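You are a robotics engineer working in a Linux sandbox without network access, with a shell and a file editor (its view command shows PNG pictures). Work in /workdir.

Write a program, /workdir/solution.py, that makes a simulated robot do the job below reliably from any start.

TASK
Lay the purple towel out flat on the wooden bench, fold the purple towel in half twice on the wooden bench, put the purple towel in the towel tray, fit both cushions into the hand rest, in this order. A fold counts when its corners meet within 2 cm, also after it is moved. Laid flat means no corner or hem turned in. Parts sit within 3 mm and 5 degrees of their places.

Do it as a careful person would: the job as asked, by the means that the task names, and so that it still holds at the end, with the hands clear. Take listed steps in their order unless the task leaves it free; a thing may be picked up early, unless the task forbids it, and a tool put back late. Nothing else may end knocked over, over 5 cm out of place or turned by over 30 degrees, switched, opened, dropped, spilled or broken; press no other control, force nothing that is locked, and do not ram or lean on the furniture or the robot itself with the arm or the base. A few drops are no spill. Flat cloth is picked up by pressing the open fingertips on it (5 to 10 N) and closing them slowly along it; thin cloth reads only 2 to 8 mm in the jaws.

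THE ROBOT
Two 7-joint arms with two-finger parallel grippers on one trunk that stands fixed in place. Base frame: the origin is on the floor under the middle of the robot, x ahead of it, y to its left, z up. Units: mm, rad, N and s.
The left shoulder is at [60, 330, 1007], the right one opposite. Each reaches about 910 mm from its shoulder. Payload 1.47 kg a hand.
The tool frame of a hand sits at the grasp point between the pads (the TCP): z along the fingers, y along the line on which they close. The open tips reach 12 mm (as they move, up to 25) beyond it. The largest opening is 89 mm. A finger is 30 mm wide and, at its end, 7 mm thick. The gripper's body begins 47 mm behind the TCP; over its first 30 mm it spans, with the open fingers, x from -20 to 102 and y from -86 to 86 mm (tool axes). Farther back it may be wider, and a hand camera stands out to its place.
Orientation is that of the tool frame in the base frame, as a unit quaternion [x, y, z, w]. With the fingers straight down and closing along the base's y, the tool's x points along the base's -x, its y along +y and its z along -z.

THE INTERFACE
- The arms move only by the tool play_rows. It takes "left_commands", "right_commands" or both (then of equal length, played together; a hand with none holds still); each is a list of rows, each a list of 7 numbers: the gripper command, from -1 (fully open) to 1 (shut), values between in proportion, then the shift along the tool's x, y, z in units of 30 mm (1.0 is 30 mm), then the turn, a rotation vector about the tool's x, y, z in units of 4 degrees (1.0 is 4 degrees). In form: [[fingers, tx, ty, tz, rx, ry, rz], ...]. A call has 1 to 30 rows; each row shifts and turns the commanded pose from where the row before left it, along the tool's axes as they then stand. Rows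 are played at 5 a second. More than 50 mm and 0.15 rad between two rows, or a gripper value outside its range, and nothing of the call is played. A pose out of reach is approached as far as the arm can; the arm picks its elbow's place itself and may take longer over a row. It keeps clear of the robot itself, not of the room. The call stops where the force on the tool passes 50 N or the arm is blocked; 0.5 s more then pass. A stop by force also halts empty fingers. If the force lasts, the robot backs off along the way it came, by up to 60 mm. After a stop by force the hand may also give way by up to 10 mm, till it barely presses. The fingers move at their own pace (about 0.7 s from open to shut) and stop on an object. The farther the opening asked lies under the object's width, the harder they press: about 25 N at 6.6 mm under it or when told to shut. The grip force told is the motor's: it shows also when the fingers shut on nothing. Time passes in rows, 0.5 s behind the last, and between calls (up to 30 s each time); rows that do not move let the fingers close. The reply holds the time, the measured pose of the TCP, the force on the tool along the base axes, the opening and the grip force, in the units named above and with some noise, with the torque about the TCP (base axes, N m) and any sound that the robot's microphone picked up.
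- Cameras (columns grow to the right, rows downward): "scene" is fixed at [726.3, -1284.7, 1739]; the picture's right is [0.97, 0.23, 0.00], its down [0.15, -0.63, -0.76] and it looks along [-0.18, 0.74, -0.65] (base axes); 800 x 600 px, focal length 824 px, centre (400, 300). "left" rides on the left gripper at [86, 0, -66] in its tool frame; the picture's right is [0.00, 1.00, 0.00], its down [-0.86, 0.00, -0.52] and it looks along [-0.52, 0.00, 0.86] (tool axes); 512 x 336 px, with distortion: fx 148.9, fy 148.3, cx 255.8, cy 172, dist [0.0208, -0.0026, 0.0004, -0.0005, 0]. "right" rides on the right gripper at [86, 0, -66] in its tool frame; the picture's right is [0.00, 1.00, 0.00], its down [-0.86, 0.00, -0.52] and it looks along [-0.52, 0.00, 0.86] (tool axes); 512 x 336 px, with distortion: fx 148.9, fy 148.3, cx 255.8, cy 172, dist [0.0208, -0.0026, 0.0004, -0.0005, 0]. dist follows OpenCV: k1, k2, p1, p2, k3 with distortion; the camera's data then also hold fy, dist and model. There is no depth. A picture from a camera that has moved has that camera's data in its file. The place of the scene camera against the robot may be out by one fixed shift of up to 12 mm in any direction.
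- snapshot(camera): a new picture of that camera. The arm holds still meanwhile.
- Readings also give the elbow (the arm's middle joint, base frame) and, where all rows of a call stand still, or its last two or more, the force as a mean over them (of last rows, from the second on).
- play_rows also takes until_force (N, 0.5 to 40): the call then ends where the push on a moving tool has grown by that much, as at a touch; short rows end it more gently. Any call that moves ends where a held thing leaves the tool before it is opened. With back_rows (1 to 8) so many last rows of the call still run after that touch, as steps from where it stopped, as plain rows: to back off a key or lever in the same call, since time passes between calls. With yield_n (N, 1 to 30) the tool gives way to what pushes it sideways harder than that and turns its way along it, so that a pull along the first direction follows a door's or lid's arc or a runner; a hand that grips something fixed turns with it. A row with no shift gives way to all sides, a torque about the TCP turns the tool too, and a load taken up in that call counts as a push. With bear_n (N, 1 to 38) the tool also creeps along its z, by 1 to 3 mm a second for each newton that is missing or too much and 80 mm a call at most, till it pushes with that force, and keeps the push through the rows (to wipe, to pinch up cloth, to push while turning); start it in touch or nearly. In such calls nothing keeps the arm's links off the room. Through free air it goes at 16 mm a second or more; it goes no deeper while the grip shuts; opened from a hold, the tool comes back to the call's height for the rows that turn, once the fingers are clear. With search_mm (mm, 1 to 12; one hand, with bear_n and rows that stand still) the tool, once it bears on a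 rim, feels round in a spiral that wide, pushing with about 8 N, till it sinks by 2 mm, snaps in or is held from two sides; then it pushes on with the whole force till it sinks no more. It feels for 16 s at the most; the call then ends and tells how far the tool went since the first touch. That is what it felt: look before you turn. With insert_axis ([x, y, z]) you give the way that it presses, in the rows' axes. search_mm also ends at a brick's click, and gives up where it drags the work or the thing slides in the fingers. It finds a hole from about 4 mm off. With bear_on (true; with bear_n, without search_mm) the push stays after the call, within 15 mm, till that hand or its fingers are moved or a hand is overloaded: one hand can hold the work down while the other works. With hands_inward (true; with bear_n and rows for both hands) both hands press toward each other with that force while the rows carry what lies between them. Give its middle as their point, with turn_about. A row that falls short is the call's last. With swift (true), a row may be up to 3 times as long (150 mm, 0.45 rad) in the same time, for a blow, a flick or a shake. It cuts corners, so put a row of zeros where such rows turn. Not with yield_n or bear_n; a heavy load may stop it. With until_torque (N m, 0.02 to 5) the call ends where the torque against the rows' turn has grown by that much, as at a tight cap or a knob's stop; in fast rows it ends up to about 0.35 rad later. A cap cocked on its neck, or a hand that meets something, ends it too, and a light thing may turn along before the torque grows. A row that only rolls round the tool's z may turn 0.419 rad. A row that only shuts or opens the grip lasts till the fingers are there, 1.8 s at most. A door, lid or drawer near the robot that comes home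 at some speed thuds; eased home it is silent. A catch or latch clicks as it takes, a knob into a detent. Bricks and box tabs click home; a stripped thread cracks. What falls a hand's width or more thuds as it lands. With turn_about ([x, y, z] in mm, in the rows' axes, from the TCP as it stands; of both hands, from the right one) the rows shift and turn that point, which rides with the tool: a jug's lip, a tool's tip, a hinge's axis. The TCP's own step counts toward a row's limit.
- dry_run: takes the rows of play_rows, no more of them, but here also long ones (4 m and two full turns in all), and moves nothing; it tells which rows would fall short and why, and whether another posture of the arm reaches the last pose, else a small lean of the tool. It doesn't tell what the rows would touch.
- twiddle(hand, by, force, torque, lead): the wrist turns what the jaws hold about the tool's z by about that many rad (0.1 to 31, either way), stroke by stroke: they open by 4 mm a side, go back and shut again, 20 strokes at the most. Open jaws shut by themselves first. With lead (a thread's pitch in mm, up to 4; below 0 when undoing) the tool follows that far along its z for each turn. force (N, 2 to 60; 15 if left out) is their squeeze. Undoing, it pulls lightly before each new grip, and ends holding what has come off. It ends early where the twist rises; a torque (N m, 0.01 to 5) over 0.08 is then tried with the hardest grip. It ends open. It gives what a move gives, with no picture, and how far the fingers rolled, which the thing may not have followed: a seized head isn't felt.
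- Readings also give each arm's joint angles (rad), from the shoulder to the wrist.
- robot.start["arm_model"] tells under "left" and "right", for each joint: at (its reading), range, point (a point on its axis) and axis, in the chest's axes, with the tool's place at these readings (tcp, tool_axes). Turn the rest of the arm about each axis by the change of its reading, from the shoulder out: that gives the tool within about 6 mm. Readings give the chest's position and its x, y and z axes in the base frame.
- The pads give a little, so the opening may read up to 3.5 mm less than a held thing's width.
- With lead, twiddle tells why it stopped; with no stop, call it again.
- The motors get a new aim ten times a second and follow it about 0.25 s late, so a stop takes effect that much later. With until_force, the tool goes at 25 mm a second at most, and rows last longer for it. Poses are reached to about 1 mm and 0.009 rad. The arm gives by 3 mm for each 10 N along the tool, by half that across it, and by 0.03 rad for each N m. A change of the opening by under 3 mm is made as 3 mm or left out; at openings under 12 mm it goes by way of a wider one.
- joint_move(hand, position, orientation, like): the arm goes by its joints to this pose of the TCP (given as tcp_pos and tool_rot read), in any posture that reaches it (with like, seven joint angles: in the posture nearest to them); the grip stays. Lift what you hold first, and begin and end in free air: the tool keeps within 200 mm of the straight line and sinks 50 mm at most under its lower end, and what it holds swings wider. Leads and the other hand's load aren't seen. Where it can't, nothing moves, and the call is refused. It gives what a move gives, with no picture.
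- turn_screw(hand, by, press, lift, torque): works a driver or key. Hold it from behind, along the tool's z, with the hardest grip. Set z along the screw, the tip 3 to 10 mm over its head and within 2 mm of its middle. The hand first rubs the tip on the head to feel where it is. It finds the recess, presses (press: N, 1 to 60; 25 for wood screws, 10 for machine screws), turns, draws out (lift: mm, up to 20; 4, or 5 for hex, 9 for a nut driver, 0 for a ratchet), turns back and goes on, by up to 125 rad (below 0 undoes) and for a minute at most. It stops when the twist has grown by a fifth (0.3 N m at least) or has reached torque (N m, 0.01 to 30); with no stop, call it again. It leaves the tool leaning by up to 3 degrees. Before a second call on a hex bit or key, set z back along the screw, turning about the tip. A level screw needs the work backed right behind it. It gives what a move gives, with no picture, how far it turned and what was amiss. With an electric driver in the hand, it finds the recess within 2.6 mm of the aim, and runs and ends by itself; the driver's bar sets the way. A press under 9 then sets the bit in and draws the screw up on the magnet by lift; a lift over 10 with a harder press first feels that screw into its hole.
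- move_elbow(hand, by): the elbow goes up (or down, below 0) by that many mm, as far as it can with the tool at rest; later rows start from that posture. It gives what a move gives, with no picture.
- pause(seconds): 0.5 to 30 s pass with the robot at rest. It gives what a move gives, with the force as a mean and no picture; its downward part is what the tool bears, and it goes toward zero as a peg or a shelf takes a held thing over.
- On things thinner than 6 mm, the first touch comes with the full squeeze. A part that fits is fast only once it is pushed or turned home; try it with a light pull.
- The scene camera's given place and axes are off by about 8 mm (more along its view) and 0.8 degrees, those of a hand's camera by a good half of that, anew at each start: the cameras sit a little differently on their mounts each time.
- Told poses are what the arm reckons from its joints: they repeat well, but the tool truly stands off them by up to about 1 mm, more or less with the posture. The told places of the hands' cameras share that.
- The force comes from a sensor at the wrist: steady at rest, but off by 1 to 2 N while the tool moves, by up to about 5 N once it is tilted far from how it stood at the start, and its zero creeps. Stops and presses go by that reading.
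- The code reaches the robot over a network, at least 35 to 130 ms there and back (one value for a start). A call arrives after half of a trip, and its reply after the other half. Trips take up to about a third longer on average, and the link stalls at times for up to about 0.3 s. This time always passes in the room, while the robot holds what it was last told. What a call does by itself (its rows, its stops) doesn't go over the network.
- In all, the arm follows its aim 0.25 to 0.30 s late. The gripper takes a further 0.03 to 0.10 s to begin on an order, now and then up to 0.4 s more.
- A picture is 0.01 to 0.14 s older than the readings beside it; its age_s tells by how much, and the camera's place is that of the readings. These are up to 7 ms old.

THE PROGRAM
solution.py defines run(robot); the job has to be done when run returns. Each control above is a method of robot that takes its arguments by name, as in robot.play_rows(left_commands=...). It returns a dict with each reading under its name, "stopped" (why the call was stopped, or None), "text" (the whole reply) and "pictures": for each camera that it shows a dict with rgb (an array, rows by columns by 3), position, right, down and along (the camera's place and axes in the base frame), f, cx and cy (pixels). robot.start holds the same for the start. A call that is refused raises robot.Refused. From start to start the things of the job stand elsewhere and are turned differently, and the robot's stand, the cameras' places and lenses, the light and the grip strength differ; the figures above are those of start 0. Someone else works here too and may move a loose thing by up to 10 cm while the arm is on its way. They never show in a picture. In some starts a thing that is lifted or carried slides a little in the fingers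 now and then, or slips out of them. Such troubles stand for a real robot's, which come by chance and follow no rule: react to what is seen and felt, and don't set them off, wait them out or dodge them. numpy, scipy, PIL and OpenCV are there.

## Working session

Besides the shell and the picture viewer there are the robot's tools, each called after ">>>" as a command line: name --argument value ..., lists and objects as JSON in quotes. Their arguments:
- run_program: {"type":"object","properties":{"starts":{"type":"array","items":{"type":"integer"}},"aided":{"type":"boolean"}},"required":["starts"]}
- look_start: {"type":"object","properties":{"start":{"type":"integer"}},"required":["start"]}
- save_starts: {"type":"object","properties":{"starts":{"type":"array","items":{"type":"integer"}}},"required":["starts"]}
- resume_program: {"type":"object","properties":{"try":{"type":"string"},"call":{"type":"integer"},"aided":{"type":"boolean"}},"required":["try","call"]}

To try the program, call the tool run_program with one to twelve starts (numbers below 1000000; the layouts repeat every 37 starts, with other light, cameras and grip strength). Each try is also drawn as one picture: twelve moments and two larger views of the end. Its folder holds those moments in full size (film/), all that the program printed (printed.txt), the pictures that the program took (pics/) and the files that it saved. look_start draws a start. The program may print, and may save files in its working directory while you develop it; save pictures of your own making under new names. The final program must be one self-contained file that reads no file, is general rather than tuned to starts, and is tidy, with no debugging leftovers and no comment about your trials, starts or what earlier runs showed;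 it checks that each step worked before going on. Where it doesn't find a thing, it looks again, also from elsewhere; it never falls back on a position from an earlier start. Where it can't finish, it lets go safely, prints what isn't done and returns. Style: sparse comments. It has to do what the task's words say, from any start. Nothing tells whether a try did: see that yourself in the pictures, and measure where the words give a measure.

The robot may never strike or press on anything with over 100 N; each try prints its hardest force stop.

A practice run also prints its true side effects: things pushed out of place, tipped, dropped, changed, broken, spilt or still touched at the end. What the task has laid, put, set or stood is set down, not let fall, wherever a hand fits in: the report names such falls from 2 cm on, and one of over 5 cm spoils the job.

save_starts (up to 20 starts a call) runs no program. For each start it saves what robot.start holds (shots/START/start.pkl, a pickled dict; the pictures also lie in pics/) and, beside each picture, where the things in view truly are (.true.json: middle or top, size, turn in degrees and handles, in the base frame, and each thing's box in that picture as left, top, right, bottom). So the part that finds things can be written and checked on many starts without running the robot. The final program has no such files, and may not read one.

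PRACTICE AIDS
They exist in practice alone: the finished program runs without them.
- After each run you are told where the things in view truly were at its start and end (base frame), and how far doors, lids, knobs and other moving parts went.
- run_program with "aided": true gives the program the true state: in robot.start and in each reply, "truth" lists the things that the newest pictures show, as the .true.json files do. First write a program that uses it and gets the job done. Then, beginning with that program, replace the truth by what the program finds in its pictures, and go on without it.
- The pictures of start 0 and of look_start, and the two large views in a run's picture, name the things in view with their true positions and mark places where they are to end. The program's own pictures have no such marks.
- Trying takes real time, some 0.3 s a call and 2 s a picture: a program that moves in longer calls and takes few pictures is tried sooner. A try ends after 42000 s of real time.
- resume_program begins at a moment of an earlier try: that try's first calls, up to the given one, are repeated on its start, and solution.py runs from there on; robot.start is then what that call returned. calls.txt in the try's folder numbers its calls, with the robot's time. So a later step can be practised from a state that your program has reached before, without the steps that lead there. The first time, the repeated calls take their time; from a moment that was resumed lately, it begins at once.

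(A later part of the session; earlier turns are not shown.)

```bash
cd /workdir && cat src/a_vision.py src/b_plan.py src/c_things.py src/c_towel.py
```

```text
"""Flatten a towel, fold it twice, put it in its tray, then seat two cushions in a hand rest."""
from copy import copy
from itertools import combinations, product

import cv2
import numpy as np
from scipy import ndimage
from scipy.optimize import least_squares
from scipy.spatial.transform import Rotation

HANDS = ("left", "right")
SHOULDER = {"left": np.array([60.0, 330, 1007]), "right": np.array([60.0, -330, 1007])}
SIDE = {"left": 1, "right": -1}
OPEN = 89.0
LONG, SHORT, DIAGONAL = 400.0, 280.0, 488.0
# From a short hem to its first stripe, at the plain end and at the end with the white band.
FIRST_STRIPE = (90, 99)
TRAY, REST, CUSHION = np.array([[270.0, 220, 22], [188, 65, 58], [81, 53, 33]])
POCKET, POCKET_STEP, PAD_LEVEL = np.array([85.5, 56.5]), 46.0, 25.0
LENS = np.array([86.4, 0.0, -67.0])
LENS_AXES = np.array([[0, 1, 0], [-0.8558, 0, -0.5173], [-0.5173, 0, 0.8558]]).T
# Outline of one open finger in the tool frame: two ends, outward side, number of probes.
FINGER_EDGES = [
    ((15.07, -46.5, 11.5), (15.07, -50.0, 11.5), (0, 0, 1), 3),
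    ((11.0, -44.53, 11.63), (-11.0, -44.53, 11.63), (0, 1, 0), 8),
    ((-14.21, -44.48, 8.0), (-14.21, -44.48, -20.0), (0, 1, 0), 8),
    ((16.03, -51.33, 10.0), (16.03, -51.33, -1.0), (0, -1, 0), 6),
    ((8.27, -58.14, -6.0), (8.27, -58.14, -17.0), (0, -1, 0), 6),
    ((8.53, -63.31, -32.98), (8.62, -71.05, -40.89), (0, -1, 1), 8),
]
OUTLINE_BIAS = np.array([0, -0.2, 2.2, 0.6, -0.1, 0])


def unit(v):
    v = np.asarray(v, float)
    return v / np.maximum(np.linalg.norm(v, axis=-1, keepdims=True), 1e-9)


def norm(v):
    return np.linalg.norm(v, axis=-1)


def ray(degrees):
    a = np.radians(degrees)
    return np.stack([np.cos(a), np.sin(a)], -1)


def bearing(v):
    v = np.asarray(v, float)
    return np.degrees(np.arctan2(v[..., 1], v[..., 0]))


def wrap(degrees, period=360):
    return (degrees + period / 2) % period - period / 2


def across(v):
    v = np.asarray(v, float)
    return np.stack([-v[..., 1], v[..., 0]], -1)


def turned(v, degrees):
    return v[..., :1] * ray(degrees) + v[..., 1:] * ray(np.add(degrees, 90))


def raised(xy, z):
    xy = np.asarray(xy, float)[..., :2]
    return np.concatenate([xy, np.broadcast_to(z, xy.shape[:-1])[..., None]], -1)


def disc(radius):
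    return cv2.getStructuringElement(cv2.MORPH_ELLIPSE, (2 * radius + 1,) * 2)


def sample(image, uv):
    at = [uv[..., 1], uv[..., 0]]
    if image.ndim == 2:
        return ndimage.map_coordinates(image, at, order=1, mode="nearest")
    return np.stack([sample(image[..., k], uv) for k in range(image.shape[2])], -1)


class View:
    """A picture with its camera; mount is the hand camera's offset (mm, centiradians)."""

    def __init__(self, picture, mount=None):
        self.rgb = picture["rgb"].astype(np.float32)
        self.focal = np.array([picture["f"], picture.get("fy", picture["f"])])
        self.centre = np.array([picture["cx"], picture["cy"]])
        self.dist = np.array(picture.get("dist", np.zeros(5)), float)
        self.axes = np.array([picture[k] for k in ("right", "down", "along")], float).T
        self.place = np.array(picture["position"], float)
        if mount is not None:
            self.place = self.place + self.axes @ mount[:3]
            self.axes = self.axes @ Rotation.from_rotvec(mount[3:] / 100).as_matrix()

    def project(self, points):
        q = (points - self.place) @ self.axes
        depth = np.maximum(q[..., 2], 1e-3)
        u, v = np.clip(q[..., 0] / depth, -2.5, 2.5), np.clip(q[..., 1] / depth, -2.5, 2.5)
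        k1, k2, p1, p2, k3 = self.dist
        r = u * u + v * v
        gain = 1 + r * (k1 + r * (k2 + r * k3))
        bent = [u * gain + 2 * p1 * u * v + p2 * (r + 2 * u * u), v * gain + p1 * (r + 2 * v * v) + 2 * p2 * u * v]
        return np.stack(bent, -1) * self.focal + self.centre

    def to_plane(self, uv, z):
        q = ((np.asarray(uv, float) - self.centre) / self.focal).reshape(-1, 1, 2)
        q = cv2.undistortPoints(q, np.eye(3), self.dist).reshape(np.shape(uv))
        d = raised(q, 1.0) @ self.axes.T
        return (self.place + d * ((z - self.place[2]) / np.minimum(d[..., 2:], -1e-3)))[..., :2]

    def inside(self, uv, margin=1):
        h, w = self.rgb.shape[:2]
        return (uv >= margin).all(-1) & (uv[..., 0] < w - 1 - margin) & (uv[..., 1] < h - 1 - margin)


def finger_probes():
    rows = []
    for a, b, out, count in FINGER_EDGES:
        for mirror in ((1, 1, 1), (1, -1, 1)):
            for p in np.linspace(a, b, count):
                rows.append(np.array([p, unit(np.subtract(b, a)), out]) * mirror)
    return np.moveaxis(np.array(rows), 1, 0)


def edge_normals(view, points, along, out):
    uv = view.project(points)
    n = unit(across(view.project(points + 0.1 * along) - uv))
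    return uv, n * np.sign((n * (view.project(points + 0.1 * out) - uv)).sum(-1))[..., None]


def strongest_rise(image, uv, n, span):
    """Place and size of the steepest rise of image along each normal."""
    steps = np.arange(-span - 1, span + 1.01, 0.25)
    profile = sample(image, uv[:, None] + steps[:, None] * n[:, None])
    rise = profile[:, 8:] - profile[:, :-8]
    best = rise.argmax(1)
    j, i = np.clip(best, 2, rise.shape[1] - 3), np.arange(len(uv))
    a, b, c = rise[i, j - 2], rise[i, j], rise[i, j + 2]
    shift = steps[j + 4] + 0.5 * np.clip(0.5 * (a - c) / np.minimum(a - 2 * b + c, -1e-6), -1, 1)
    return uv + shift[:, None] * n, np.where(best == j, b, 0)


def calibrate(picture):
    """Mount offset of a hand camera from the outline of its open fingers."""
    own = dict(picture, position=LENS, right=LENS_AXES[:, 0], down=LENS_AXES[:, 1], along=LENS_AXES[:, 2])
    points, along, out = finger_probes()
    view = View(own)
    light = np.clip((cv2.GaussianBlur(view.rgb.max(2), (0, 0), 1.0) - 55) / 40, 0, 1)
    grey = cv2.GaussianBlur(view.rgb.mean(2), (0, 0), 0.7)
    _, n = edge_normals(view, points, along, out)
    side = np.arange(-10, 10.1, 1.25)
    shifts = np.stack(np.meshgrid(side, side, np.arange(-18, 18.1, 2)), -1).reshape(-1, 3)
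    uv = view.project(points - (shifts @ LENS_AXES.T)[:, None])
    score = (sample(light, uv + 2.5 * n) - sample(light, uv - 2.5 * n)).mean(1)
    mount = np.r_[shifts[score.argmax()], 0, 0, 0]
    for span in (4, 3, 2):
        uv, n = edge_normals(View(own, mount), points, along, out)
        found, rise = strongest_rise(grey, uv, n, span)
        good = (rise > 15) & view.inside(uv, 3)

        def misfit(m):
            off = ((View(own, m).project(points) - found) * n).sum(1)
            return np.r_[off[good] / 0.25, m[:3] / 5, m[3:] / 0.5]

        mount = least_squares(misfit, mount, loss="soft_l1").x
    return mount - OUTLINE_BIAS


class Plan:
    """A view flattened onto a level plane. Rows run along x, columns along y."""

    def __init__(self, view, low, high, z, cell=1.0):
        self.low, self.cell, self.z = np.array(low, float), cell, z
        axes = [np.arange(a, b, cell) for a, b in zip(low, high)]
        self.xy = np.stack(np.meshgrid(*axes, indexing="ij"), -1)
        uv = view.project(raised(self.xy, z)).astype(np.float32)
        self.seen = view.inside(uv)
        self.rgb = cv2.remap(cv2.GaussianBlur(view.rgb, (0, 0), 0.6), uv, None, cv2.INTER_LINEAR)
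        log = np.log(self.rgb + 8)
        self.light = log[..., 1]
        tint = log[..., [2, 0]] - log[..., 1:2] - wood_tint(view)
        self.blue, self.red = tint[..., 0], tint[..., 1]
        lit = self.seen & (self.rgb.max(2) > 45)
        self.wood = lit & (np.abs(self.blue) < 0.11) & (np.abs(self.red) < 0.08)
        self.purple = lit & (self.blue > 0.42) & (self.red < 0.06) & (self.red > -0.16)
        self.pink = lit & (self.blue > 0.22) & (self.red > 0.09)
        self.grey = lit & (np.abs(self.blue - 0.29) < 0.12) & (self.red < -0.09)
        self.gold = lit & (self.blue < -0.11)
        self.glint = lit & (self.rgb[..., 1] > 225) & (self.rgb[..., 2] < 215)

    def at(self, layer, xy):
        return sample(layer.astype(np.float32), ((np.asarray(xy) - self.low) / self.cell)[..., ::-1])

    def outline(self, mask):
        """Anticlockwise outline of the largest blob, a point a millimetre."""
        found, _ = cv2.findContours(mask.astype(np.uint8), cv2.RETR_EXTERNAL, cv2.CHAIN_APPROX_NONE)
        line = max(found, key=cv2.contourArea)[:, 0, ::-1] * self.cell + self.low
        line = ndimage.gaussian_filter1d(line, 1.2, axis=0, mode="wrap")
        if cv2.contourArea(line.astype(np.float32), True) < 0:
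            line = line[::-1]
        line = np.vstack([line, line[:1]])
        arc = np.r_[0, np.cumsum(norm(np.diff(line, axis=0)))]
        return np.stack([np.interp(np.arange(0, arc[-1], 1.0), arc, c) for c in line.T], -1)


def wood_tint(view):
    log = np.log(cv2.blur(view.rgb, (3, 3))[::3, ::3].reshape(-1, 3) + 8)
    tint = log[:, [2, 0]] - log[:, 1:2]
    mode = np.array([-0.34, 0.2])
    for radius in (0.18, 0.1, 0.06, 0.05):
        near = tint[(norm(tint - mode) < radius) & (log[:, 1] > 4)]
        if len(near) > 50:
            mode = np.median(near, 0)
    return mode


def blobs(mask, least):
    """Masks of the connected parts with at least so many cells, largest first."""
    count, labels, stats, _ = cv2.connectedComponentsWithStats(mask.astype(np.uint8))
    order = sorted(range(1, count), key=lambda k: -stats[k, cv2.CC_STAT_AREA])
    return [labels == k for k in order if stats[k, cv2.CC_STAT_AREA] >= least]


def opened(mask, radius):
    return cv2.morphologyEx(mask.astype(np.uint8), cv2.MORPH_OPEN, disc(radius)) > 0


def closed(mask, radius):
    return cv2.morphologyEx(mask.astype(np.uint8), cv2.MORPH_CLOSE, disc(radius)) > 0


def grown(mask, radius):
    return cv2.dilate(mask.astype(np.uint8), disc(radius)) > 0


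def fit_line(points):
    """Middle, direction (first to last point) and scatter of points along a line."""
    middle = points.mean(0)
    _, spread, axes = np.linalg.svd(points - middle, full_matrices=False)
    return middle, axes[0] * np.sign(axes[0] @ (points[-1] - points[0]) + 1e-9), spread[1] / len(points) ** 0.5


def crossing(p, d, q, e):
    return p + d * ((q - p) @ across(e)) / (d @ across(e))


class Box:
    """A thing with a rectangular outline; turn is the bearing of its long side, fit how plain that outline was."""

    def __init__(self, middle, turn, size, height, fit=0.0):
        self.middle, self.turn, self.size, self.height, self.fit = np.array(middle), turn, np.array(size), height, fit

    def own(self, xy):
        return turned(xy - self.middle, -self.turn)

    def gap(self, xy):
        return norm(np.maximum(np.abs(self.own(xy)) - self.size / 2, 0))

    def settled(self, plan, rectangles):
        """The box shifted to where each (layer, middle, half size) is higher inside its sides than outside."""
        outs = np.repeat(ray(np.arange(4) * 90), 15, 0)
        square = outs + across(outs) * np.tile(np.linspace(-0.75, 0.75, 15), 4)[:, None]
        best, grid = np.r_[self.middle, self.turn], np.array(list(product(range(-4, 5), repeat=3)))
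        for step in (2.0, 0.7, 0.25):
            trials, score = best + grid * step * (1, 1, 0.7), 0
            for layer, middle, half in rectangles:
                inner, outer = (plan.at(layer, trials[:, None, :2] + turned(middle + square * half + outs * off, trials[:, 2:]))
                                for off in (-1.2, 1.2))
                score += np.nan_to_num(np.tanh(inner - outer)).mean(1) / len(rectangles)
            best = trials[np.argmax(score - 1e-4 * norm(grid))]
        return Box(best[:2], best[2], self.size, self.height, score.max())


def boxes_in(plan, mask, height, least):
    """The smallest rectangles round the blobs of a mask, largest first."""
    found = []
    for blob in blobs(mask, least / plan.cell ** 2):
        middle, size, turn = cv2.minAreaRect(plan.xy[blob].astype(np.float32))
        found.append(Box(middle, turn + 90 * (size[1] > size[0]), sorted(size, reverse=True), height))
    return found


def close_plan(view, box, top):
    reach = norm(box.size) / 2 + 20
    return Plan(view, box.middle - reach, box.middle + reach, top + box.height, 0.7)


def tray_in(view, top):
    plan = Plan(view, (150, -900), (1000, 100), top + TRAY[2], 2.0)
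    for box in boxes_in(plan, closed(opened(plan.grey, 1), 2), TRAY[2], 15000):
        if (np.abs(box.size - TRAY[:2]) < 22).all():
            plan = close_plan(view, box, top)
            box = Box(box.middle, box.turn, TRAY[:2], TRAY[2])
            return box.settled(plan, [(ndimage.gaussian_filter(plan.grey * 2.5, 3), 0, box.size / 2)])


def rest_in(view, top):
    """The hand rest, from the edges of its frame and pockets that no cushion hides."""
    plan = Plan(view, (350, -900), (1050, 100), top + REST[2], 3.0)
    looks = ((plan.gold | plan.glint) + 0.6 * plan.pink - plan.wood).astype(np.float32)
    offsets = np.moveaxis(np.mgrid[-34:35, -34:35], 0, -1) * plan.cell
    shapes = [Box((0, 0), turn, REST[:2], REST[2]).gap(offsets) == 0 for turn in range(0, 180, 4)]
    match = np.array([cv2.filter2D(looks, -1, shape / shape.sum()) for shape in shapes])
    best = np.unravel_index(match.argmax(), match.shape)
    box = Box(plan.xy[best[1:]], 4.0 * best[0], REST[:2], REST[2])
    if match.max() < 0.45 or plan.gold[box.gap(plan.xy) < 5].sum() < 40:
        return None
    plan = close_plan(view, box, top)
    light = np.where(grown(opened(plan.pink | (plan.rgb.max(2) < 60), 3), 3), np.nan, plan.light)
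    pockets = [(-4 * light, (side * POCKET_STEP, 0), POCKET / 2) for side in (-1, 1)]
    return box.settled(plan, [(3 * light - 5 * plan.blue, 0, box.size / 2)] + pockets)


def cushion_at(view, top, guess):
    """The cushion near a guess, from the outline of its pad, which looks wider from aside."""
    box = Box(guess.middle, guess.turn, CUSHION[:2], guess.height)
    plan = close_plan(view, box, top)
    slants = (np.outer([1, -1], box.own(view.place[:2])) - box.size / 2) / (view.place[2] - plan.z)
    ahead, behind = box.size / 2 + np.interp(slants, [-1.1, -0.4, 0, 0.8], [3.4, 0.2, 0.6, 8.6])
    return box.settled(plan, [(ndimage.gaussian_filter(plan.pink * 2.0, 2), (ahead - behind) / 2, (ahead + behind) / 2)])


def cushions_in(view, top, base):
    plan = Plan(view, (250, -900), (1050, 100), top + base + PAD_LEVEL, 1.5)
    return boxes_in(plan, opened(plan.pink, 3), base + PAD_LEVEL, 1000)


class Tip:
    """A point of the towel's outline that sticks out; grade tells how much it looks like a flat corner."""

    def __init__(self, line, index):
        self.index = index
        self.point = line[index]
        arms = [line[(index + sign * np.arange(6, 40)) % len(line)] for sign in (-1, 1)]
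        fits = [fit_line(arm) for arm in arms]
        self.hems = np.array([fit[1] for fit in fits])
        self.angle = np.degrees(np.arccos(np.clip(self.hems[0] @ self.hems[1], -1, 1)))
        self.out = across(unit(self.hems[0] - self.hems[1]))
        blunt = 20.0
        if 25 < self.angle < 150:
            apex = crossing(*fits[0][:2], *fits[1][:2])
            blunt = norm(line - apex).min()
            if blunt < 6:
                self.point = apex
        self.runs = [straight_run(line, index, sign) for sign in (-1, 1)]
        flaw = ((self.angle - 90) / 13) ** 2 + (max(blunt - 2.5, 0) / 2.5) ** 2
        flaw += sum((max(fit[2] - 0.35, 0) / 0.6) ** 2 for fit in fits)
        self.grade = np.exp(-flaw / 2) * (0.4 + 0.6 * min(min(self.runs) / 90, 1))
        self.long, self.sure, self.slant, self.white = 0, 0.0, 45, False

    def read_stripes(self, spots, slopes, rim, band):
        """The long hem crosses the stripes, and how far off the first one lies tells a corner from the end of a fold."""
        near = slopes[norm(spots - self.point) < 135]
        votes = ((near @ self.hems.T) ** 2).sum(0)
        self.long = int(votes.argmax())
        self.sure = abs(votes[0] - votes[1]) / (votes.sum() + 4) * min(self.grade / 0.4, 1)
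        sign = 2 * self.long - 1
        along, short = ((self.index + way * np.arange(140)) % len(rim) for way in (sign, -sign))
        first = 20 + np.argmax(np.r_[band[along[20:]], True])
        self.white = rim[short[10:70]].mean() > 0.85
        if self.white:
            self.grade *= max(np.exp(-((first - FIRST_STRIPE[1]) / 11) ** 2), 0.6 if first > 60 else 0.2)
        elif band[short[20:min(self.runs[1 - self.long], 100)]].any():
            self.grade *= 0.15
        else:
            self.grade *= max(np.exp(-((first - FIRST_STRIPE[0]) / 8) ** 2), 0.45 if self.runs[self.long] < min(first, 95) else 0.15)

    def side(self, length):
        """Which of the two hems has this length."""
        return self.long if length == LONG else 1 - self.long

    def points_at(self, other, length, within):
        off = wrap(bearing(other.point - self.point) - bearing(self.hems[self.side(length)]))
        return np.exp(-(off / within) ** 2)

    def end(self, other):
        """This tip as one end of a diagonal."""
        end = copy(self)
        end.out, end.slant = unit(self.out + unit(self.point - other.point)), 90
        return end

    def hem_end(self, line, most):
        """The farthest place at which the long hem lies single."""
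        sign, run = 2 * self.long - 1, self.runs[self.long]
        kink = Tip(line, (self.index + sign * run) % len(line))
        bend = 180 - kink.angle if kink.hems.sum(0) @ kink.out < 0 else 0
        clear = run - 35 if bend < 50 else max(run - 35 - 45 / np.tan(np.radians(max(180 - 2 * bend, 5))), 2 * run - 425)
        end = Tip(line, (self.index + sign * int(min(clear, most))) % len(line))
        end.out, end.slant, end.grade = unit(end.out + 0.3 * self.hems[self.long]), 17, 0.4
        return end


def straight_run(line, index, sign):
    """How far the outline goes on from a point without a kink."""
    ahead = line[(index + sign * np.arange(4, min(len(line), 470))) % len(line)]
    heading = np.unwrap(bearing(ahead[14:] - ahead[:-14]), period=360)
    kinks = np.flatnonzero((np.abs(heading[14:] - heading[:-14]) > 19) | (np.abs(heading[14:] - heading[0]) > 40))
    return 4 + (kinks[0] + 21 if len(kinks) else len(ahead))


class Towel:
    """The towel as one picture shows it from above."""

    def __init__(self, plan, mask, pale):
        self.plan, self.mask, self.pale = plan, mask, pale
        self.line = plan.outline(mask)
        self.middle = plan.xy[mask].mean(0)
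        self.area = mask.sum() * plan.cell ** 2
        turn = wrap(bearing(np.roll(self.line, -13, 0) - self.line) - bearing(self.line - np.roll(self.line, 13, 0)))
        peaks = np.flatnonzero((turn == ndimage.maximum_filter1d(turn, 31, mode="wrap")) & (turn > 30))
        self.tips = [Tip(self.line, k) for k in peaks]
        slopes = np.stack(np.gradient(ndimage.gaussian_filter(pale.astype(float), 2)), -1)[mask]
        inward = across(unit(np.roll(self.line, -5, 0) - np.roll(self.line, 5, 0)))
        rim, band = (plan.at(pale, self.line + depth * inward) > 0.5 for depth in (6, 14))
        for tip in self.tips:
            tip.read_stripes(plan.xy[mask], slopes, rim, band)

    def white(self, start, end):
        """How much of the hem between two corners is white."""
        inward = unit(self.middle - (start + end) / 2)
        return float(self.plan.at(self.pale, np.linspace(start, end, 40) + np.arange(3, 20)[:, None, None] * inward).mean())

    def quad(self):
        """Near left, near right, far right and far left corner, and how far the outline strays from that figure."""
        line = self.line
        ends = [np.argmax(line @ ray(way)) for way in (135, -135, -45, 45)]
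        sides = [line[(a + np.arange((b - a) % len(line))) % len(line)] for a, b in zip(ends, np.roll(ends, -1))]
        if min(len(side) for side in sides) < 70:
            return line[ends], np.inf
        corners = np.array([crossing(*fit_line(sides[k - 1][-90:-8])[:2], *fit_line(sides[k][8:90])[:2]) for k in range(4)])
        bows = [np.abs((side - a) @ across(unit(b - a))).max() for side, a, b in zip(sides, corners, np.roll(corners, -1, 0))]
        return corners, max(0.6 * max(bows), max(norm(line - corner).min() for corner in corners))

    def shaped(self, size, within, flaw, fill):
        """The corners, if the outline is a rectangle of that size (across and along the robot's view)."""
        corners, stray = self.quad()
        sides = norm(corners - np.roll(corners, -1, 0))
        note("sides", sides, round(stray, 1), round(self.area / np.prod(size), 2))  # dev
        fits = (np.abs(sides - np.tile(size, 2)) < np.tile(within, 2)).all()
        return corners if fits and stray < flaw and self.area > fill * np.prod(size) else None


def cloth_masks(plan, tray=None):
    """Where the plan shows the towel, and where its stripes; in the tray, which is as pale, only those between purple count."""
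    core = opened(plan.purple, 2)
    level = np.median(plan.light[core]) if core.any() else 0
    pale = plan.seen & (plan.blue > 0.15) & (plan.red < -0.05) & (plan.blue < 0.42) & (plan.light > level - 0.15)
    dyed = plan.seen & (plan.blue > 0.25) & (plan.red < 0.09) & (plan.light > level - 1.1)
    if tray:
        pale &= (tray.gap(plan.xy) > 8) | closed(core, 9)
        dyed &= (tray.gap(plan.xy) > 8) | plan.purple
    mask = closed(opened((pale & grown(core, 26)) | (dyed & grown(core, 6)), 1), 2)
    return mask, opened(pale & mask & (plan.red < -0.1), 2)


def towel_in(view, z, tray=None):
    rough = Plan(view, (150, -800), (1000, 750), z, 4.0)
    parts = blobs(closed(opened(rough.purple, 1), 5), 300)
    if not parts:
        return None
    spots = rough.xy[parts[0]]
    plan = Plan(view, spots.min(0) - 50, spots.max(0) + 50, z)
    mask, pale = cloth_masks(plan, tray)
    mask = ndimage.binary_fill_holes(blobs(mask, 1)[0])
    return Towel(plan, mask, pale & mask)


def corner_in(view, z, guess, outs):
    """The towel's corner near a guess, from the reach of its two hems; the guess if they are not plain to see."""
    plan = Plan(view, guess - 60, guess + 60, z, 0.5)
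    offsets, reach = (plan.xy[cloth_masks(plan)[0]] - guess) @ np.transpose(outs), np.zeros(2)
    for k in (0, 1, 0, 1):
        band = offsets[(np.abs(offsets[:, 1 - k] - reach[1 - k] + 14) < 6) & (offsets[:, k] < 35), k]
        if len(band) < 400:
            return guess
        reach[k] = np.sort(band)[-96] + 0.5
    return guess + np.linalg.solve(outs, reach) if np.abs(reach).max() < 30 else guess


def stripe_in(plan, origin, along, near, far):
    """How far from the origin the last stripe crosses a lane between near and far, or None."""
    steps = np.arange(near, far, 0.5)
    lane = origin + steps[:, None, None] * along + np.arange(-8, 9)[:, None] * across(along)
    pale = plan.at(cloth_masks(plan)[1], lane).mean(1)
    bands = blobs(pale[None] > 0.4, 5)
    return max((np.average(steps, weights=pale * band[0]) for band in bands if band.sum() < 34), default=None)


def stagger_in(view, z, corner, outs):
    """How far the top layer stops short of the outermost one, at a corner's short and long hem; its edge shows as a sharp shade."""
    plan, steps = Plan(view, corner - 90, corner + 90, z, 0.5), np.arange(-60, 40, 0.5)
    outer, top = np.array([[0.0, 0], [-15, -15]])
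    for k in (0, 1, 0, 1):
        lane = corner + steps[:, None, None] * outs[k] + (top[1 - k] - (5, 16)[k] - np.arange(10))[:, None] * outs[1 - k]
        light, purple = (plan.at(layer, lane).mean(1) for layer in (plan.light, plan.purple))
        drop = light[:-8] - light[8:]
        edges = steps[4:-4][(drop > 0.1) & (drop == ndimage.maximum_filter1d(drop, 9))]
        last = max(steps[purple > 0.5], default=np.nan)
        if not abs(last) < 39:
            return np.full(2, np.inf)
        outer[k] = max([last, *edges[edges < last + (15, 3)[k]]])
        top[k] = min([outer[k], *edges[edges > outer[k] - 45]])
    return outer - top
```

```bash
cd /workdir && cat src/d_arms.py src/f_cell.py src/i_cushions.py
```

```text
def pose(point, turn, lean=(0, 0)):
    """TCP, bearing of the camera side, and the fingers' lean from straight down (degrees toward x and y)."""
    return np.r_[point, turn, lean].astype(float)


def frame(at):
    lean = Rotation.from_rotvec([at[5], -at[4], 0], degrees=True)
    return (lean * Rotation.from_euler("xz", [180, at[3]], degrees=True)).as_matrix()


def shifted(at, by):
    return at + np.r_[by, np.zeros(6 - len(by))]


def tip_length(opening):
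    return float(np.interp(opening, [0, 20, 40, 60, 89], [24.4, 25, 24, 20.9, 12.1]))


def heading(hand, point):
    return bearing(np.asarray(point)[:2] - SHOULDER[hand][:2])


def wrist_turn(hand, point, turn, period=180, near=None):
    """The equivalent turn that is nearest to the middle of the wrist's range."""
    near = heading(hand, point) if near is None else near
    return near + wrap(turn - near, period)


def hand_gap(p, t, q, u):
    """How far apart two hands stay, seen from above, at these points and turns."""
    discs, radii = np.array([[0, 0], [78, 0], [0, 35], [0, -35]]), np.array([48, 36, 30, 30])
    return (norm((p + turned(discs, t))[:, None] - q - turned(discs, u)) - radii - radii[:, None]).min()


def wrist_turns(grips):
    """Half turns to add to each hand's (point, turn) stations, to spare the wrists and keep the hands apart."""
    def strain(extra):
        ways = [[(np.asarray(p), t + e) for p, t in way] for way, e in zip(grips.values(), extra)]
        rolls = [[abs(t - heading(hand, p)) for p, t in way] for hand, way in zip(grips, ways)]
        cost = sum(max(roll) + 10 * max(max(roll) - 125, 0) + 100 * max(roll[0] - 160, 0) for roll in rolls)
        return cost + sum(30 * max(40 - hand_gap(*a, *b), 0) for a, b in (zip(*ways) if len(ways) == 2 else ()))
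    return dict(zip(grips, min(product(range(-540, 541, 180), repeat=len(grips)), key=strain)))


def wrist(hand, at):
    """The wrist's place, seen from the shoulder."""
    return at[:3] - 247 * frame(at)[:, 2] - SHOULDER[hand]


def slack(hand, at):
    """How much of the arm's length is left at this pose."""
    axis, reach = frame(at)[:, 2], wrist(hand, at)
    along = reach @ axis
    return 630 - np.hypot(along, norm(reach - along * axis) - 76)


def twist(hand, angles):
    """How far the upper arm is turned from its best set, which keeps the left elbow off the wall; a tenth of a wrist roll goes into it."""
    return angles[2] - 0.1 * angles[6] - (0.3 if hand == "left" else 0)


def elbow_room(left, right):
    """How far apart the arms stay, seen from above, with the hands at these spots."""
    lines = [np.linspace(SHOULDER[hand][:2], spot, 40) for hand, spot in zip(HANDS, (left, right))]
    return norm(lines[0][:, None] - lines[1]).min()


class Arms:
    def __init__(self, robot):
        self.robot = robot
        self.state = robot.start
        self.model = robot.start["arm_model"]
        self.jaws = {hand: OPEN for hand in HANDS}

    def read(self, hand, name):
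        return np.array(self.state[f"{hand}_{name}"], float)

    def at(self, hand):
        point = self.read(hand, "tcp_pos")
        axes = Rotation.from_quat(self.read(hand, "tool_rot")).as_matrix()
        lean = unit(axes[:2, 2]) * np.degrees(np.arccos(np.clip(-axes[2, 2], -1, 1)))
        upright = Rotation.from_rotvec([-lean[1], lean[0], 0], degrees=True).as_matrix() @ axes
        roll = np.degrees(self.read(hand, "joint angles")[6]) * (1 if hand == "left" else -1)
        return pose(point, wrist_turn(hand, point, bearing(upright[:, 0]), 360, heading(hand, point) + roll), lean)

    def swivel(self, hand):
        """Degrees by which the elbow has swung out of the arm's upright plane."""
        axis = unit(wrist(hand, self.at(hand)))
        side = unit(np.cross(axis, [0, 0, 1]))
        elbow = self.read(hand, "elbow") - SHOULDER[hand]
        return abs(bearing([elbow @ np.cross(side, axis), elbow @ side]))

    def posture(self, hand, at):
        """Joint angles for a pose with the elbow on top."""
        model = {key: np.array(value) for key, value in self.model[hand].items()}

        def misfit(angles):
            point, axes = model["tcp"], model["tool_axes"].T
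            turns = Rotation.from_rotvec(model["axis"] * (angles - model["at"])[:, None]).as_matrix()
            for turn, pivot in zip(turns[::-1], model["point"][::-1]):
                point, axes = turn @ (point - pivot) + pivot, turn @ axes
            return np.r_[point + (0, 0, SHOULDER[hand][2]) - at[:3], 300 * (axes - frame(at)).ravel(), 50 * twist(hand, angles)]

        side, way = 1 if hand == "left" else -1, heading(hand, at)
        return least_squares(misfit, np.radians([-side * way, 15, 0, 100, 0, 70, side * (at[3] - way)])).x

    def raise_elbow(self, hand):
        """Brings the elbow back on top; for free air only."""
        if self.swivel(hand) > 28 or not -0.14 < twist(hand, self.read(hand, "joint angles")) < 0.3:
            note("raise", hand, round(self.swivel(hand)), round(twist(hand, self.read(hand, "joint angles")), 2))  # dev
            try:
                self.state = self.robot.joint_move(
                    hand=hand, position=self.read(hand, "tcp_pos").tolist(),
                    orientation=self.read(hand, "tool_rot").tolist(), like=self.posture(hand, self.at(hand)).tolist())
            except self.robot.Refused:
                self.state = self.robot.move_elbow(hand=hand, by=250)
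                note("refused", hand)  # dev

    def play(self, rows, **options):
        self.state = self.robot.play_rows(**{f"{hand}_commands": rows[hand] for hand in rows}, **options)
        return not self.state["stopped"]

    def row(self, hand, start=None, end=None):
        step = np.zeros(6)
        if start is not None:
            axes = frame(start)
            step[:3] = axes.T @ (end[:3] - start[:3]) / 30
            step[3:] = Rotation.from_matrix(axes.T @ frame(end)).as_rotvec(degrees=True) / 4
        return [float(np.clip(1 - 2 * self.jaws[hand] / OPEN, -1, 1))] + step.tolist()

    def move(self, ways, step=45, **options):
        """Takes the hands together through their poses; False if something stopped them."""
        ways = {hand: np.vstack([self.at(hand), way]) for hand, way in ways.items()}
        legs = np.abs(np.diff(list(ways.values()), axis=1))
        cost = np.maximum(norm(legs[..., :3]) / step, (legs[..., 3] + norm(legs[..., 4:])) / 7.5).max(0)
        clock = np.r_[0, np.cumsum(np.maximum(np.ceil(cost), 1))]
        ticks = np.arange(clock[-1] + 1)
        ways = {hand: np.stack([np.interp(ticks, clock, c) for c in way.T], -1) for hand, way in ways.items()}
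        first = 0
        while first < len(ticks) - 1:
            low = [hand for hand in ways if self.swivel(hand) > 35]
            for hand in low:
                note("swivel", hand, self.swivel(hand), self.at(hand))  # dev
                self.state = self.robot.move_elbow(hand=hand, by=250)
            count = 5 if any(self.swivel(hand) > 35 for hand in low) else 30
            parts = {hand: way[first:first + count + 1] for hand, way in ways.items()}
            if not self.play({h: [self.row(h, a, b) for a, b in zip(p, p[1:])] for h, p in parts.items()}, **options):
                return False
            first += count
        return True

    def trace(self, ways, openings):
        """One row for each pose, with its own opening."""
        rows = {hand: [] for hand in ways}
        for hand, way in ways.items():
            for start, end, self.jaws[hand] in zip([self.at(hand), *way], way, openings):
                rows[hand].append(self.row(hand, start, end))
        return self.play(rows)

    def shift(self, hands, by, step=45, **options):
        return self.move({hand: shifted(self.at(hand), by) for hand in hands}, step, **options)

    def grip(self, hands, *openings, **options):
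        rows = {hand: [] for hand in hands}
        for opening in openings:
            for hand in hands:
                self.jaws[hand] = opening
                rows[hand].append(self.row(hand))
        return self.play(rows, **options)

    def sweep(self, still, start, end, **options):
        """Opens or shuts the jaws step by step, while the finger on the given side stays where it is."""
        stages = np.linspace(max(start, 4), max(end, 4), 5)
        rows = {}
        for hand, side in still.items():
            at = self.at(hand)
            axis = frame(at)[:, 1]
            step = shifted(at, axis * np.sign(axis[:2] @ side) * (stages[0] - stages[1]) / 2)
            rows[hand] = []
            for k, opening in enumerate([start, *stages[1:-1], end]):
                self.jaws[hand] = opening
                rows[hand].append(self.row(hand, at, step) if k < 4 else self.row(hand))
        return self.play(rows, **options)

    def width(self, hand):
        return float(self.read(hand, "gripper_width"))


OVERVIEWS = [(690, -430), (500, -480), (760, -250), (680, -640), (520, -220)]


class Unfinished(Exception):
    pass


class Cell(Arms):
    """The arms with their cameras, over the bench."""

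    def __init__(self, robot):
        super().__init__(robot)
        self.mount = {hand: calibrate(robot.start["pictures"][hand]) for hand in HANDS}
        self.top = 750.0
        self.place = np.array([565.0, 50.0])

    def picture(self, hand):
        return View(self.robot.snapshot(camera=hand)["pictures"][hand], self.mount[hand])

    def over(self, xy, height, turn, lean=(0, 0)):
        """Pose with the shut fingertips at this height over the bench."""
        at = pose(raised(xy, self.top + height), turn, lean)
        return shifted(at, -frame(at)[:, 2] * tip_length(0))

    def stretched(self, hand, xy, height, turn, lean=(0, 0)):
        """Like over, but leaning away from the shoulder as far as it takes to get there."""
        way = heading(hand, xy)
        turn = np.clip(turn, way - 160, way + 160)
        poses = [self.over(xy, height + 0.3 * more, turn, lean + ray(way) * more) for more in range(0, 50, 3)]
        return next((at for at in poses if slack(hand, at) > 12), poses[-1])

    def viewpoint(self, hand, xy, height):
        """Pose from which the camera takes in the bench round a spot, with the arm neither folded nor stretched."""
        def tilted(tilt):
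            at = pose(np.zeros(3), 0, (tilt, 0))
            ahead = height * np.tan(np.radians(max(12 - tilt, 0)))
            return shifted(at, raised(xy + (ahead, 0), self.top + height) - frame(at) @ LENS)

        def strain(at):
            return abs(at[4] - 12) + max(400 - norm(wrist(hand, at)[:2]), 0) + max(10 - slack(hand, at), 0)

        at = min(map(tilted, range(-12, 34, 3)), key=strain)
        while slack(hand, at) < 5:
            at = shifted(at, np.outer([-10, 0, 1.5], ray(heading(hand, at))).ravel())
        return at

    def parked(self, hand):
        return pose([450, 290, self.top + 420], 0, (0, 20)) if hand == "left" else pose([450, -500, self.top + 380], 0)

    def travel(self, goals, clear=130):
        """Goes to the goals by a way above all that stands on the bench; a hand with no goal parks."""
        goals = {hand: goals.get(hand, self.parked(hand)) for hand in HANDS}
        rise, across_to = {}, {}
        for hand, goal in goals.items():
            rise[hand], across_to[hand] = self.at(hand), goal.copy()
            for at in (rise[hand], across_to[hand]):
                at[2] = max(at[2], self.top + clear)
        if max(rise[hand][2] - self.at(hand)[2] for hand in HANDS) > 10:
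            self.move(rise)
        for hand in HANDS:
            self.raise_elbow(hand)
        if not self.move(across_to):
            return False
        for hand in HANDS:
            self.raise_elbow(hand)
        down = {hand: goal for hand, goal in goals.items() if goal[2] < across_to[hand][2]}
        return not down or self.move(down)

    def look(self, hand, xy, height):
        self.jaws = {hand: OPEN for hand in HANDS}
        self.travel({hand: self.viewpoint(hand, np.asarray(xy, float), height)})
        return self.picture(hand)

    def locate(self, finder, name, height, hint=None):
        """Looks for a thing, from elsewhere if need be, until it is seen lying right under the camera."""
        spots = list(OVERVIEWS)
        for _ in range(len(spots) + 6):
            if hint is None and not spots:
                break
            view = self.look("right", spots.pop(0), 360) if hint is None else self.look("right", hint, height)
            box = finder(view, self.top)
            if box is not None and hint is not None and norm(box.middle - hint) < 12:
                return box, view
            hint = None if box is None else box.middle
        raise Unfinished(f"the {name} is not in sight")

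    def survey(self):
        """Feels the bench's height at a bare spot, and chooses the place for the towel clear of the other things."""
        view = self.look("right", (560, -200), 370)
        plan = Plan(view, (330, -600), (800, 300), self.top + 15, 3.0)
        room = ndimage.distance_transform_edt(np.pad(closed(plan.wood, 2), 1))[1:-1, 1:-1] * plan.cell
        merit = 5 * np.minimum(room, 80) - norm(plan.xy - (510, -130))
        spot = plan.xy[np.unravel_index(merit.argmax(), merit.shape)]
        self.jaws["right"] = 0
        self.travel({"right": self.over(spot, 70, 0)})
        if self.move({"right": self.over(spot, -75, 0)}, 5, until_force=5):
            raise Unfinished("the bench was not felt")
        self.grip(["right"], *[0] * 5, bear_n=5)
        self.top = self.at("right")[2] - tip_length(0)
        note("survey", spot, round(self.top, 2))  # dev
        note("touch")  # dev
        things = opened(plan.grey | plan.pink | plan.gold, 2) & ~grown(opened(plan.purple, 1), 10) & (plan.xy[..., 1] < 0)
        edge = max([plan.xy[blob][:, 1].max() for blob in blobs(things, 100)], default=-200)
        self.place[1] = np.clip(edge + 270, 35, 110)
        note("place", self.place, edge)  # dev

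    def withdraw(self):
        """Sets down whatever is still held and parks both hands."""
        for hand in HANDS:
            if self.width(hand) > self.jaws[hand] + 1.2:
                self.move({hand: self.stretched(hand, self.at(hand)[:2], 5, self.at(hand)[3])}, 5, until_force=4)
                self.grip([hand], min(self.width(hand) + 25, OPEN))
        self.travel({})


SEAT = REST[2] - 8.5
CARRY = SEAT + CUSHION[2] + 14


class Grip:
    """A way to move a level cushion between two places: held across or lengthwise, the fingers leaning along their pads."""

    def __init__(self, top, places, lengthwise, lean, sides):
        self.top, self.places, self.lengthwise, self.lean, self.sides = top, list(places), lengthwise, lean, sides
        self.width = CUSHION[1 - lengthwise] - 4
        self.opening = min(self.width + 17, OPEN)
        self.offset = np.zeros(2)

    def pose(self, end, base=None, above=0.0):
        """The hand's pose at the first or the second place, with the cushion's base this high over the bench."""
        box = self.places[end]
        base = box.height - PAD_LEVEL if base is None else base
        turn = wrist_turn("right", box.middle, box.turn + 90 * self.lengthwise + self.sides[end], 360)
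        level = self.top + base + above + 16 + 9 * np.sin(np.radians(self.lean)) + self.offset[1]
        at = pose(raised(box.middle - ray(turn) * self.offset[0], level), turn, ray(turn) * self.lean)
        return shifted(at, -frame(at)[:, 2] * tip_length(self.width))

    def cost(self, others):
        half, tip = self.opening / 2, tip_length(self.opening)
        hull = [(x * wide, half + out, tip - back) for wide, out, back in ((15, 7, 0), (9, 14, 18), (9, 24, 48)) for x in (-1, 1)]
        hull = np.array(hull + [(-20, half + 42, -47), (20, half + 42, -47), (102, 25, -47), (-42, 40, -77)])
        hull = np.vstack([hull, hull * (1, -1, 1)])
        cost = self.lean + 15 * self.lengthwise
        for end, place in enumerate(self.places):
            at, high = self.pose(end), self.pose(end, CARRY)
            points = at[:3] + hull @ frame(at).T
            for box in others:
                if box is not place and box.height > place.height - 10:
                    cost += 5 * np.maximum(5 - box.gap(points[:, :2]), 0) @ (points[:, 2] < self.top + box.height + 10)
            twist = abs(high[3] - heading("right", high))
            cost += 40 * max(3 - slack("right", high), 0) + 0.03 * twist + 3 * max(twist - 125, 0)
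        return cost


class Fitter:
    """Seats the cushions in the hand rest."""

    def __init__(self, cell, tray):
        self.cell, self.tray = cell, tray
        self.rest = self.home = None
        self.seated = []

    def lying(self, view):
        """The cushions on top of the rest."""
        found = cushions_in(view, self.cell.top, SEAT)
        return [cushion_at(view, self.cell.top, box) for box in found if self.rest.gap(box.middle) < 5]

    def loose(self, view):
        """All that shows of cushions on the bench, and those of them that show whole."""
        cell, spots = self.cell, [self.rest.middle - (110, 0)] + OVERVIEWS
        while True:
            eye, shrink = view.place[:2], 1 - SEAT / (view.place[2] - cell.top - PAD_LEVEL)
            found = [box for box in cushions_in(view, cell.top, 0) if self.rest.gap(eye + (box.middle - eye) * shrink) > 5]
            whole = [box for box in found if (np.abs(box.size - CUSHION[:2] - 3) < 11).all()]
            keep_pic("loose")  # dev
            if whole:
                return found, whole
            if not spots:
                raise Unfinished("no cushion is in sight that lies pad up")
            view = cell.look("right", spots.pop(0), 300)

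    def take(self, cushions, goal, others):
        """Picks up the cushion that is easiest to bring to the goal; gives the grip, or None if it is not in the hand."""
        cell = self.cell
        ways = product(cushions, (0, 1), range(0, 46, 5), product((0, 180), repeat=2))
        grip = min((Grip(cell.top, (box, goal), *way) for box, *way in ways), key=lambda grip: grip.cost(others))
        note("grip", grip.lengthwise, grip.lean, grip.sides, round(grip.cost(others)))  # dev
        cell.jaws["right"] = OPEN
        cell.travel({"right": grip.pose(0, above=75)})
        seen = cushion_at(cell.picture("right"), cell.top, grip.places[0])
        keep_pic("hover")  # dev
        note("seen", seen.middle, round(seen.turn, 1), round(seen.fit, 2), grip.places[0].own(seen.middle))  # dev
        if seen.fit < 0.5:
            return None
        grip.places[0], cell.jaws["right"] = seen, grip.opening
        if cell.move({"right": grip.pose(0, above=45)}, 8) and cell.move({"right": grip.pose(0)}, until_force=8):
            cell.grip(["right"], grip.width - 12)
        note("closed")  # dev
        if self.holds(grip):
            # Leaning fingers push the cushion ahead a little as they shut.
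            grip.offset = np.array([grip.lean / 20 + 0.7 * grip.lengthwise, self.height(grip, 0)])
            cell.move({"right": grip.pose(0, CARRY)}, 25)
            return grip
        self.release(grip)

    def holds(self, grip):
        return -9 < self.cell.width("right") - grip.width < 3

    def release(self, grip):
        self.cell.grip(["right"], grip.width + 7)
        self.cell.shift(["right"], [0, 0, 30], 10)
        note("released")  # dev

    def lower(self, grip, end):
        """Carries the cushion over one of its places and down till it touches; gives how high it then is over that place."""
        cell = self.cell
        cell.move({"right": [grip.pose(end, CARRY), grip.pose(end, above=24)]}, 25)
        note("above")  # dev
        if self.holds(grip):
            cell.move({"right": grip.pose(end, above=-9)}, 3, until_force=4)
        note("touch", round(self.height(grip, end), 1))  # dev
        note("touch")  # dev
        return self.height(grip, end)

    def height(self, grip, end):
        return self.cell.at("right")[2] - grip.pose(end)[2]

    def insert(self, grip):
        """Lowers the cushion into its pocket, feeling for it if it meets the rim; if that fails, takes it back."""
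        cell = self.cell
        if 3.5 < self.lower(grip, 1) < 20 and self.holds(grip):
            down = frame(cell.at("right")).T @ (0, 0, -1)
            cell.grip(["right"], *[cell.jaws["right"]] * 3, bear_n=9, search_mm=6, insert_axis=down.tolist())
            note("search", round(self.height(grip, 1), 1))  # dev
            note("search")  # dev
        if not -6 < self.height(grip, 1) < 5.5 and self.holds(grip):
            cell.move({"right": grip.pose(1, CARRY)}, 25)
            self.lower(grip, 0)
        self.release(grip)

    def sits(self, cushion, pockets):
        """Presses a cushion home with the shut fingers and feels from its height whether it is in."""
        if any(norm(cushion.middle - place) < 6 for place in self.seated):
            return True
        if all(norm(cushion.middle - pocket.middle) > 14 for pocket in pockets):
            return False
        cell, way = self.cell, heading("right", cushion.middle)
        for lean in range(0, 46, 5):
            edge = 15 * ray(-lean) * (lean > 0)
            home = cell.over(cushion.middle + ray(way) * edge[0], SEAT + CUSHION[2] - edge[1], way, ray(way) * lean)
            if slack("right", shifted(home, [0, 0, 30])) > 3:
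                break
        cell.jaws["right"] = 0
        cell.travel({"right": shifted(home, [0, 0, 25])})
        cell.move({"right": shifted(home, [0, 0, -12])}, 3, until_force=10)
        proud = cell.at("right")[2] - home[2] + 0.3 * cell.read("right", "contact_force")[2]
        note("proud", round(proud, 1), lean)  # dev
        note("pressed")  # dev
        cell.shift(["right"], [0, 0, 30], 15)
        if -8 < proud < 3:
            self.seated.append(cushion.middle)
        return -8 < proud < 3

    def fit(self):
        cell = self.cell
        for _ in range(P.get("rounds", 12)):
            rest, view = cell.locate(rest_in, "hand rest", REST[2] + 170, self.rest and self.rest.middle)
            self.rest = rest
            pockets = [Box(rest.middle + side * POCKET_STEP * ray(rest.turn), rest.turn, POCKET, SEAT + PAD_LEVEL) for side in (-1, 1)]
            lying = self.lying(view)
            note("pockets", rest.middle, round(rest.turn, 1), round(rest.fit, 2), [(rest.own(f.middle), round(wrap(f.turn - rest.turn, 180), 1), round(f.fit, 2)) for f in lying])  # dev
            keep_pic("rest")  # dev
            others = lying + [self.tray, Box(rest.middle, rest.turn, REST[:2] + (0, 8), REST[2])]
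            astray = [cushion for cushion in lying if not self.sits(cushion, pockets)]
            if astray:
                grip = self.take(astray, self.home, others)
                if grip:
                    self.lower(grip, 1)
                    self.release(grip)
            elif len(lying) == 2:
                return
            else:
                free = [pocket for pocket in pockets if all(pocket.gap(cushion.middle) > 0 for cushion in lying)]
                found, whole = self.loose(view)
                grip = self.take(whole, max(free, key=lambda pocket: norm(pocket.middle - SHOULDER["right"][:2])), others + found)
                if grip:
                    self.home = grip.places[0]
                    self.insert(grip)
        raise Unfinished("a cushion would not go in")
```

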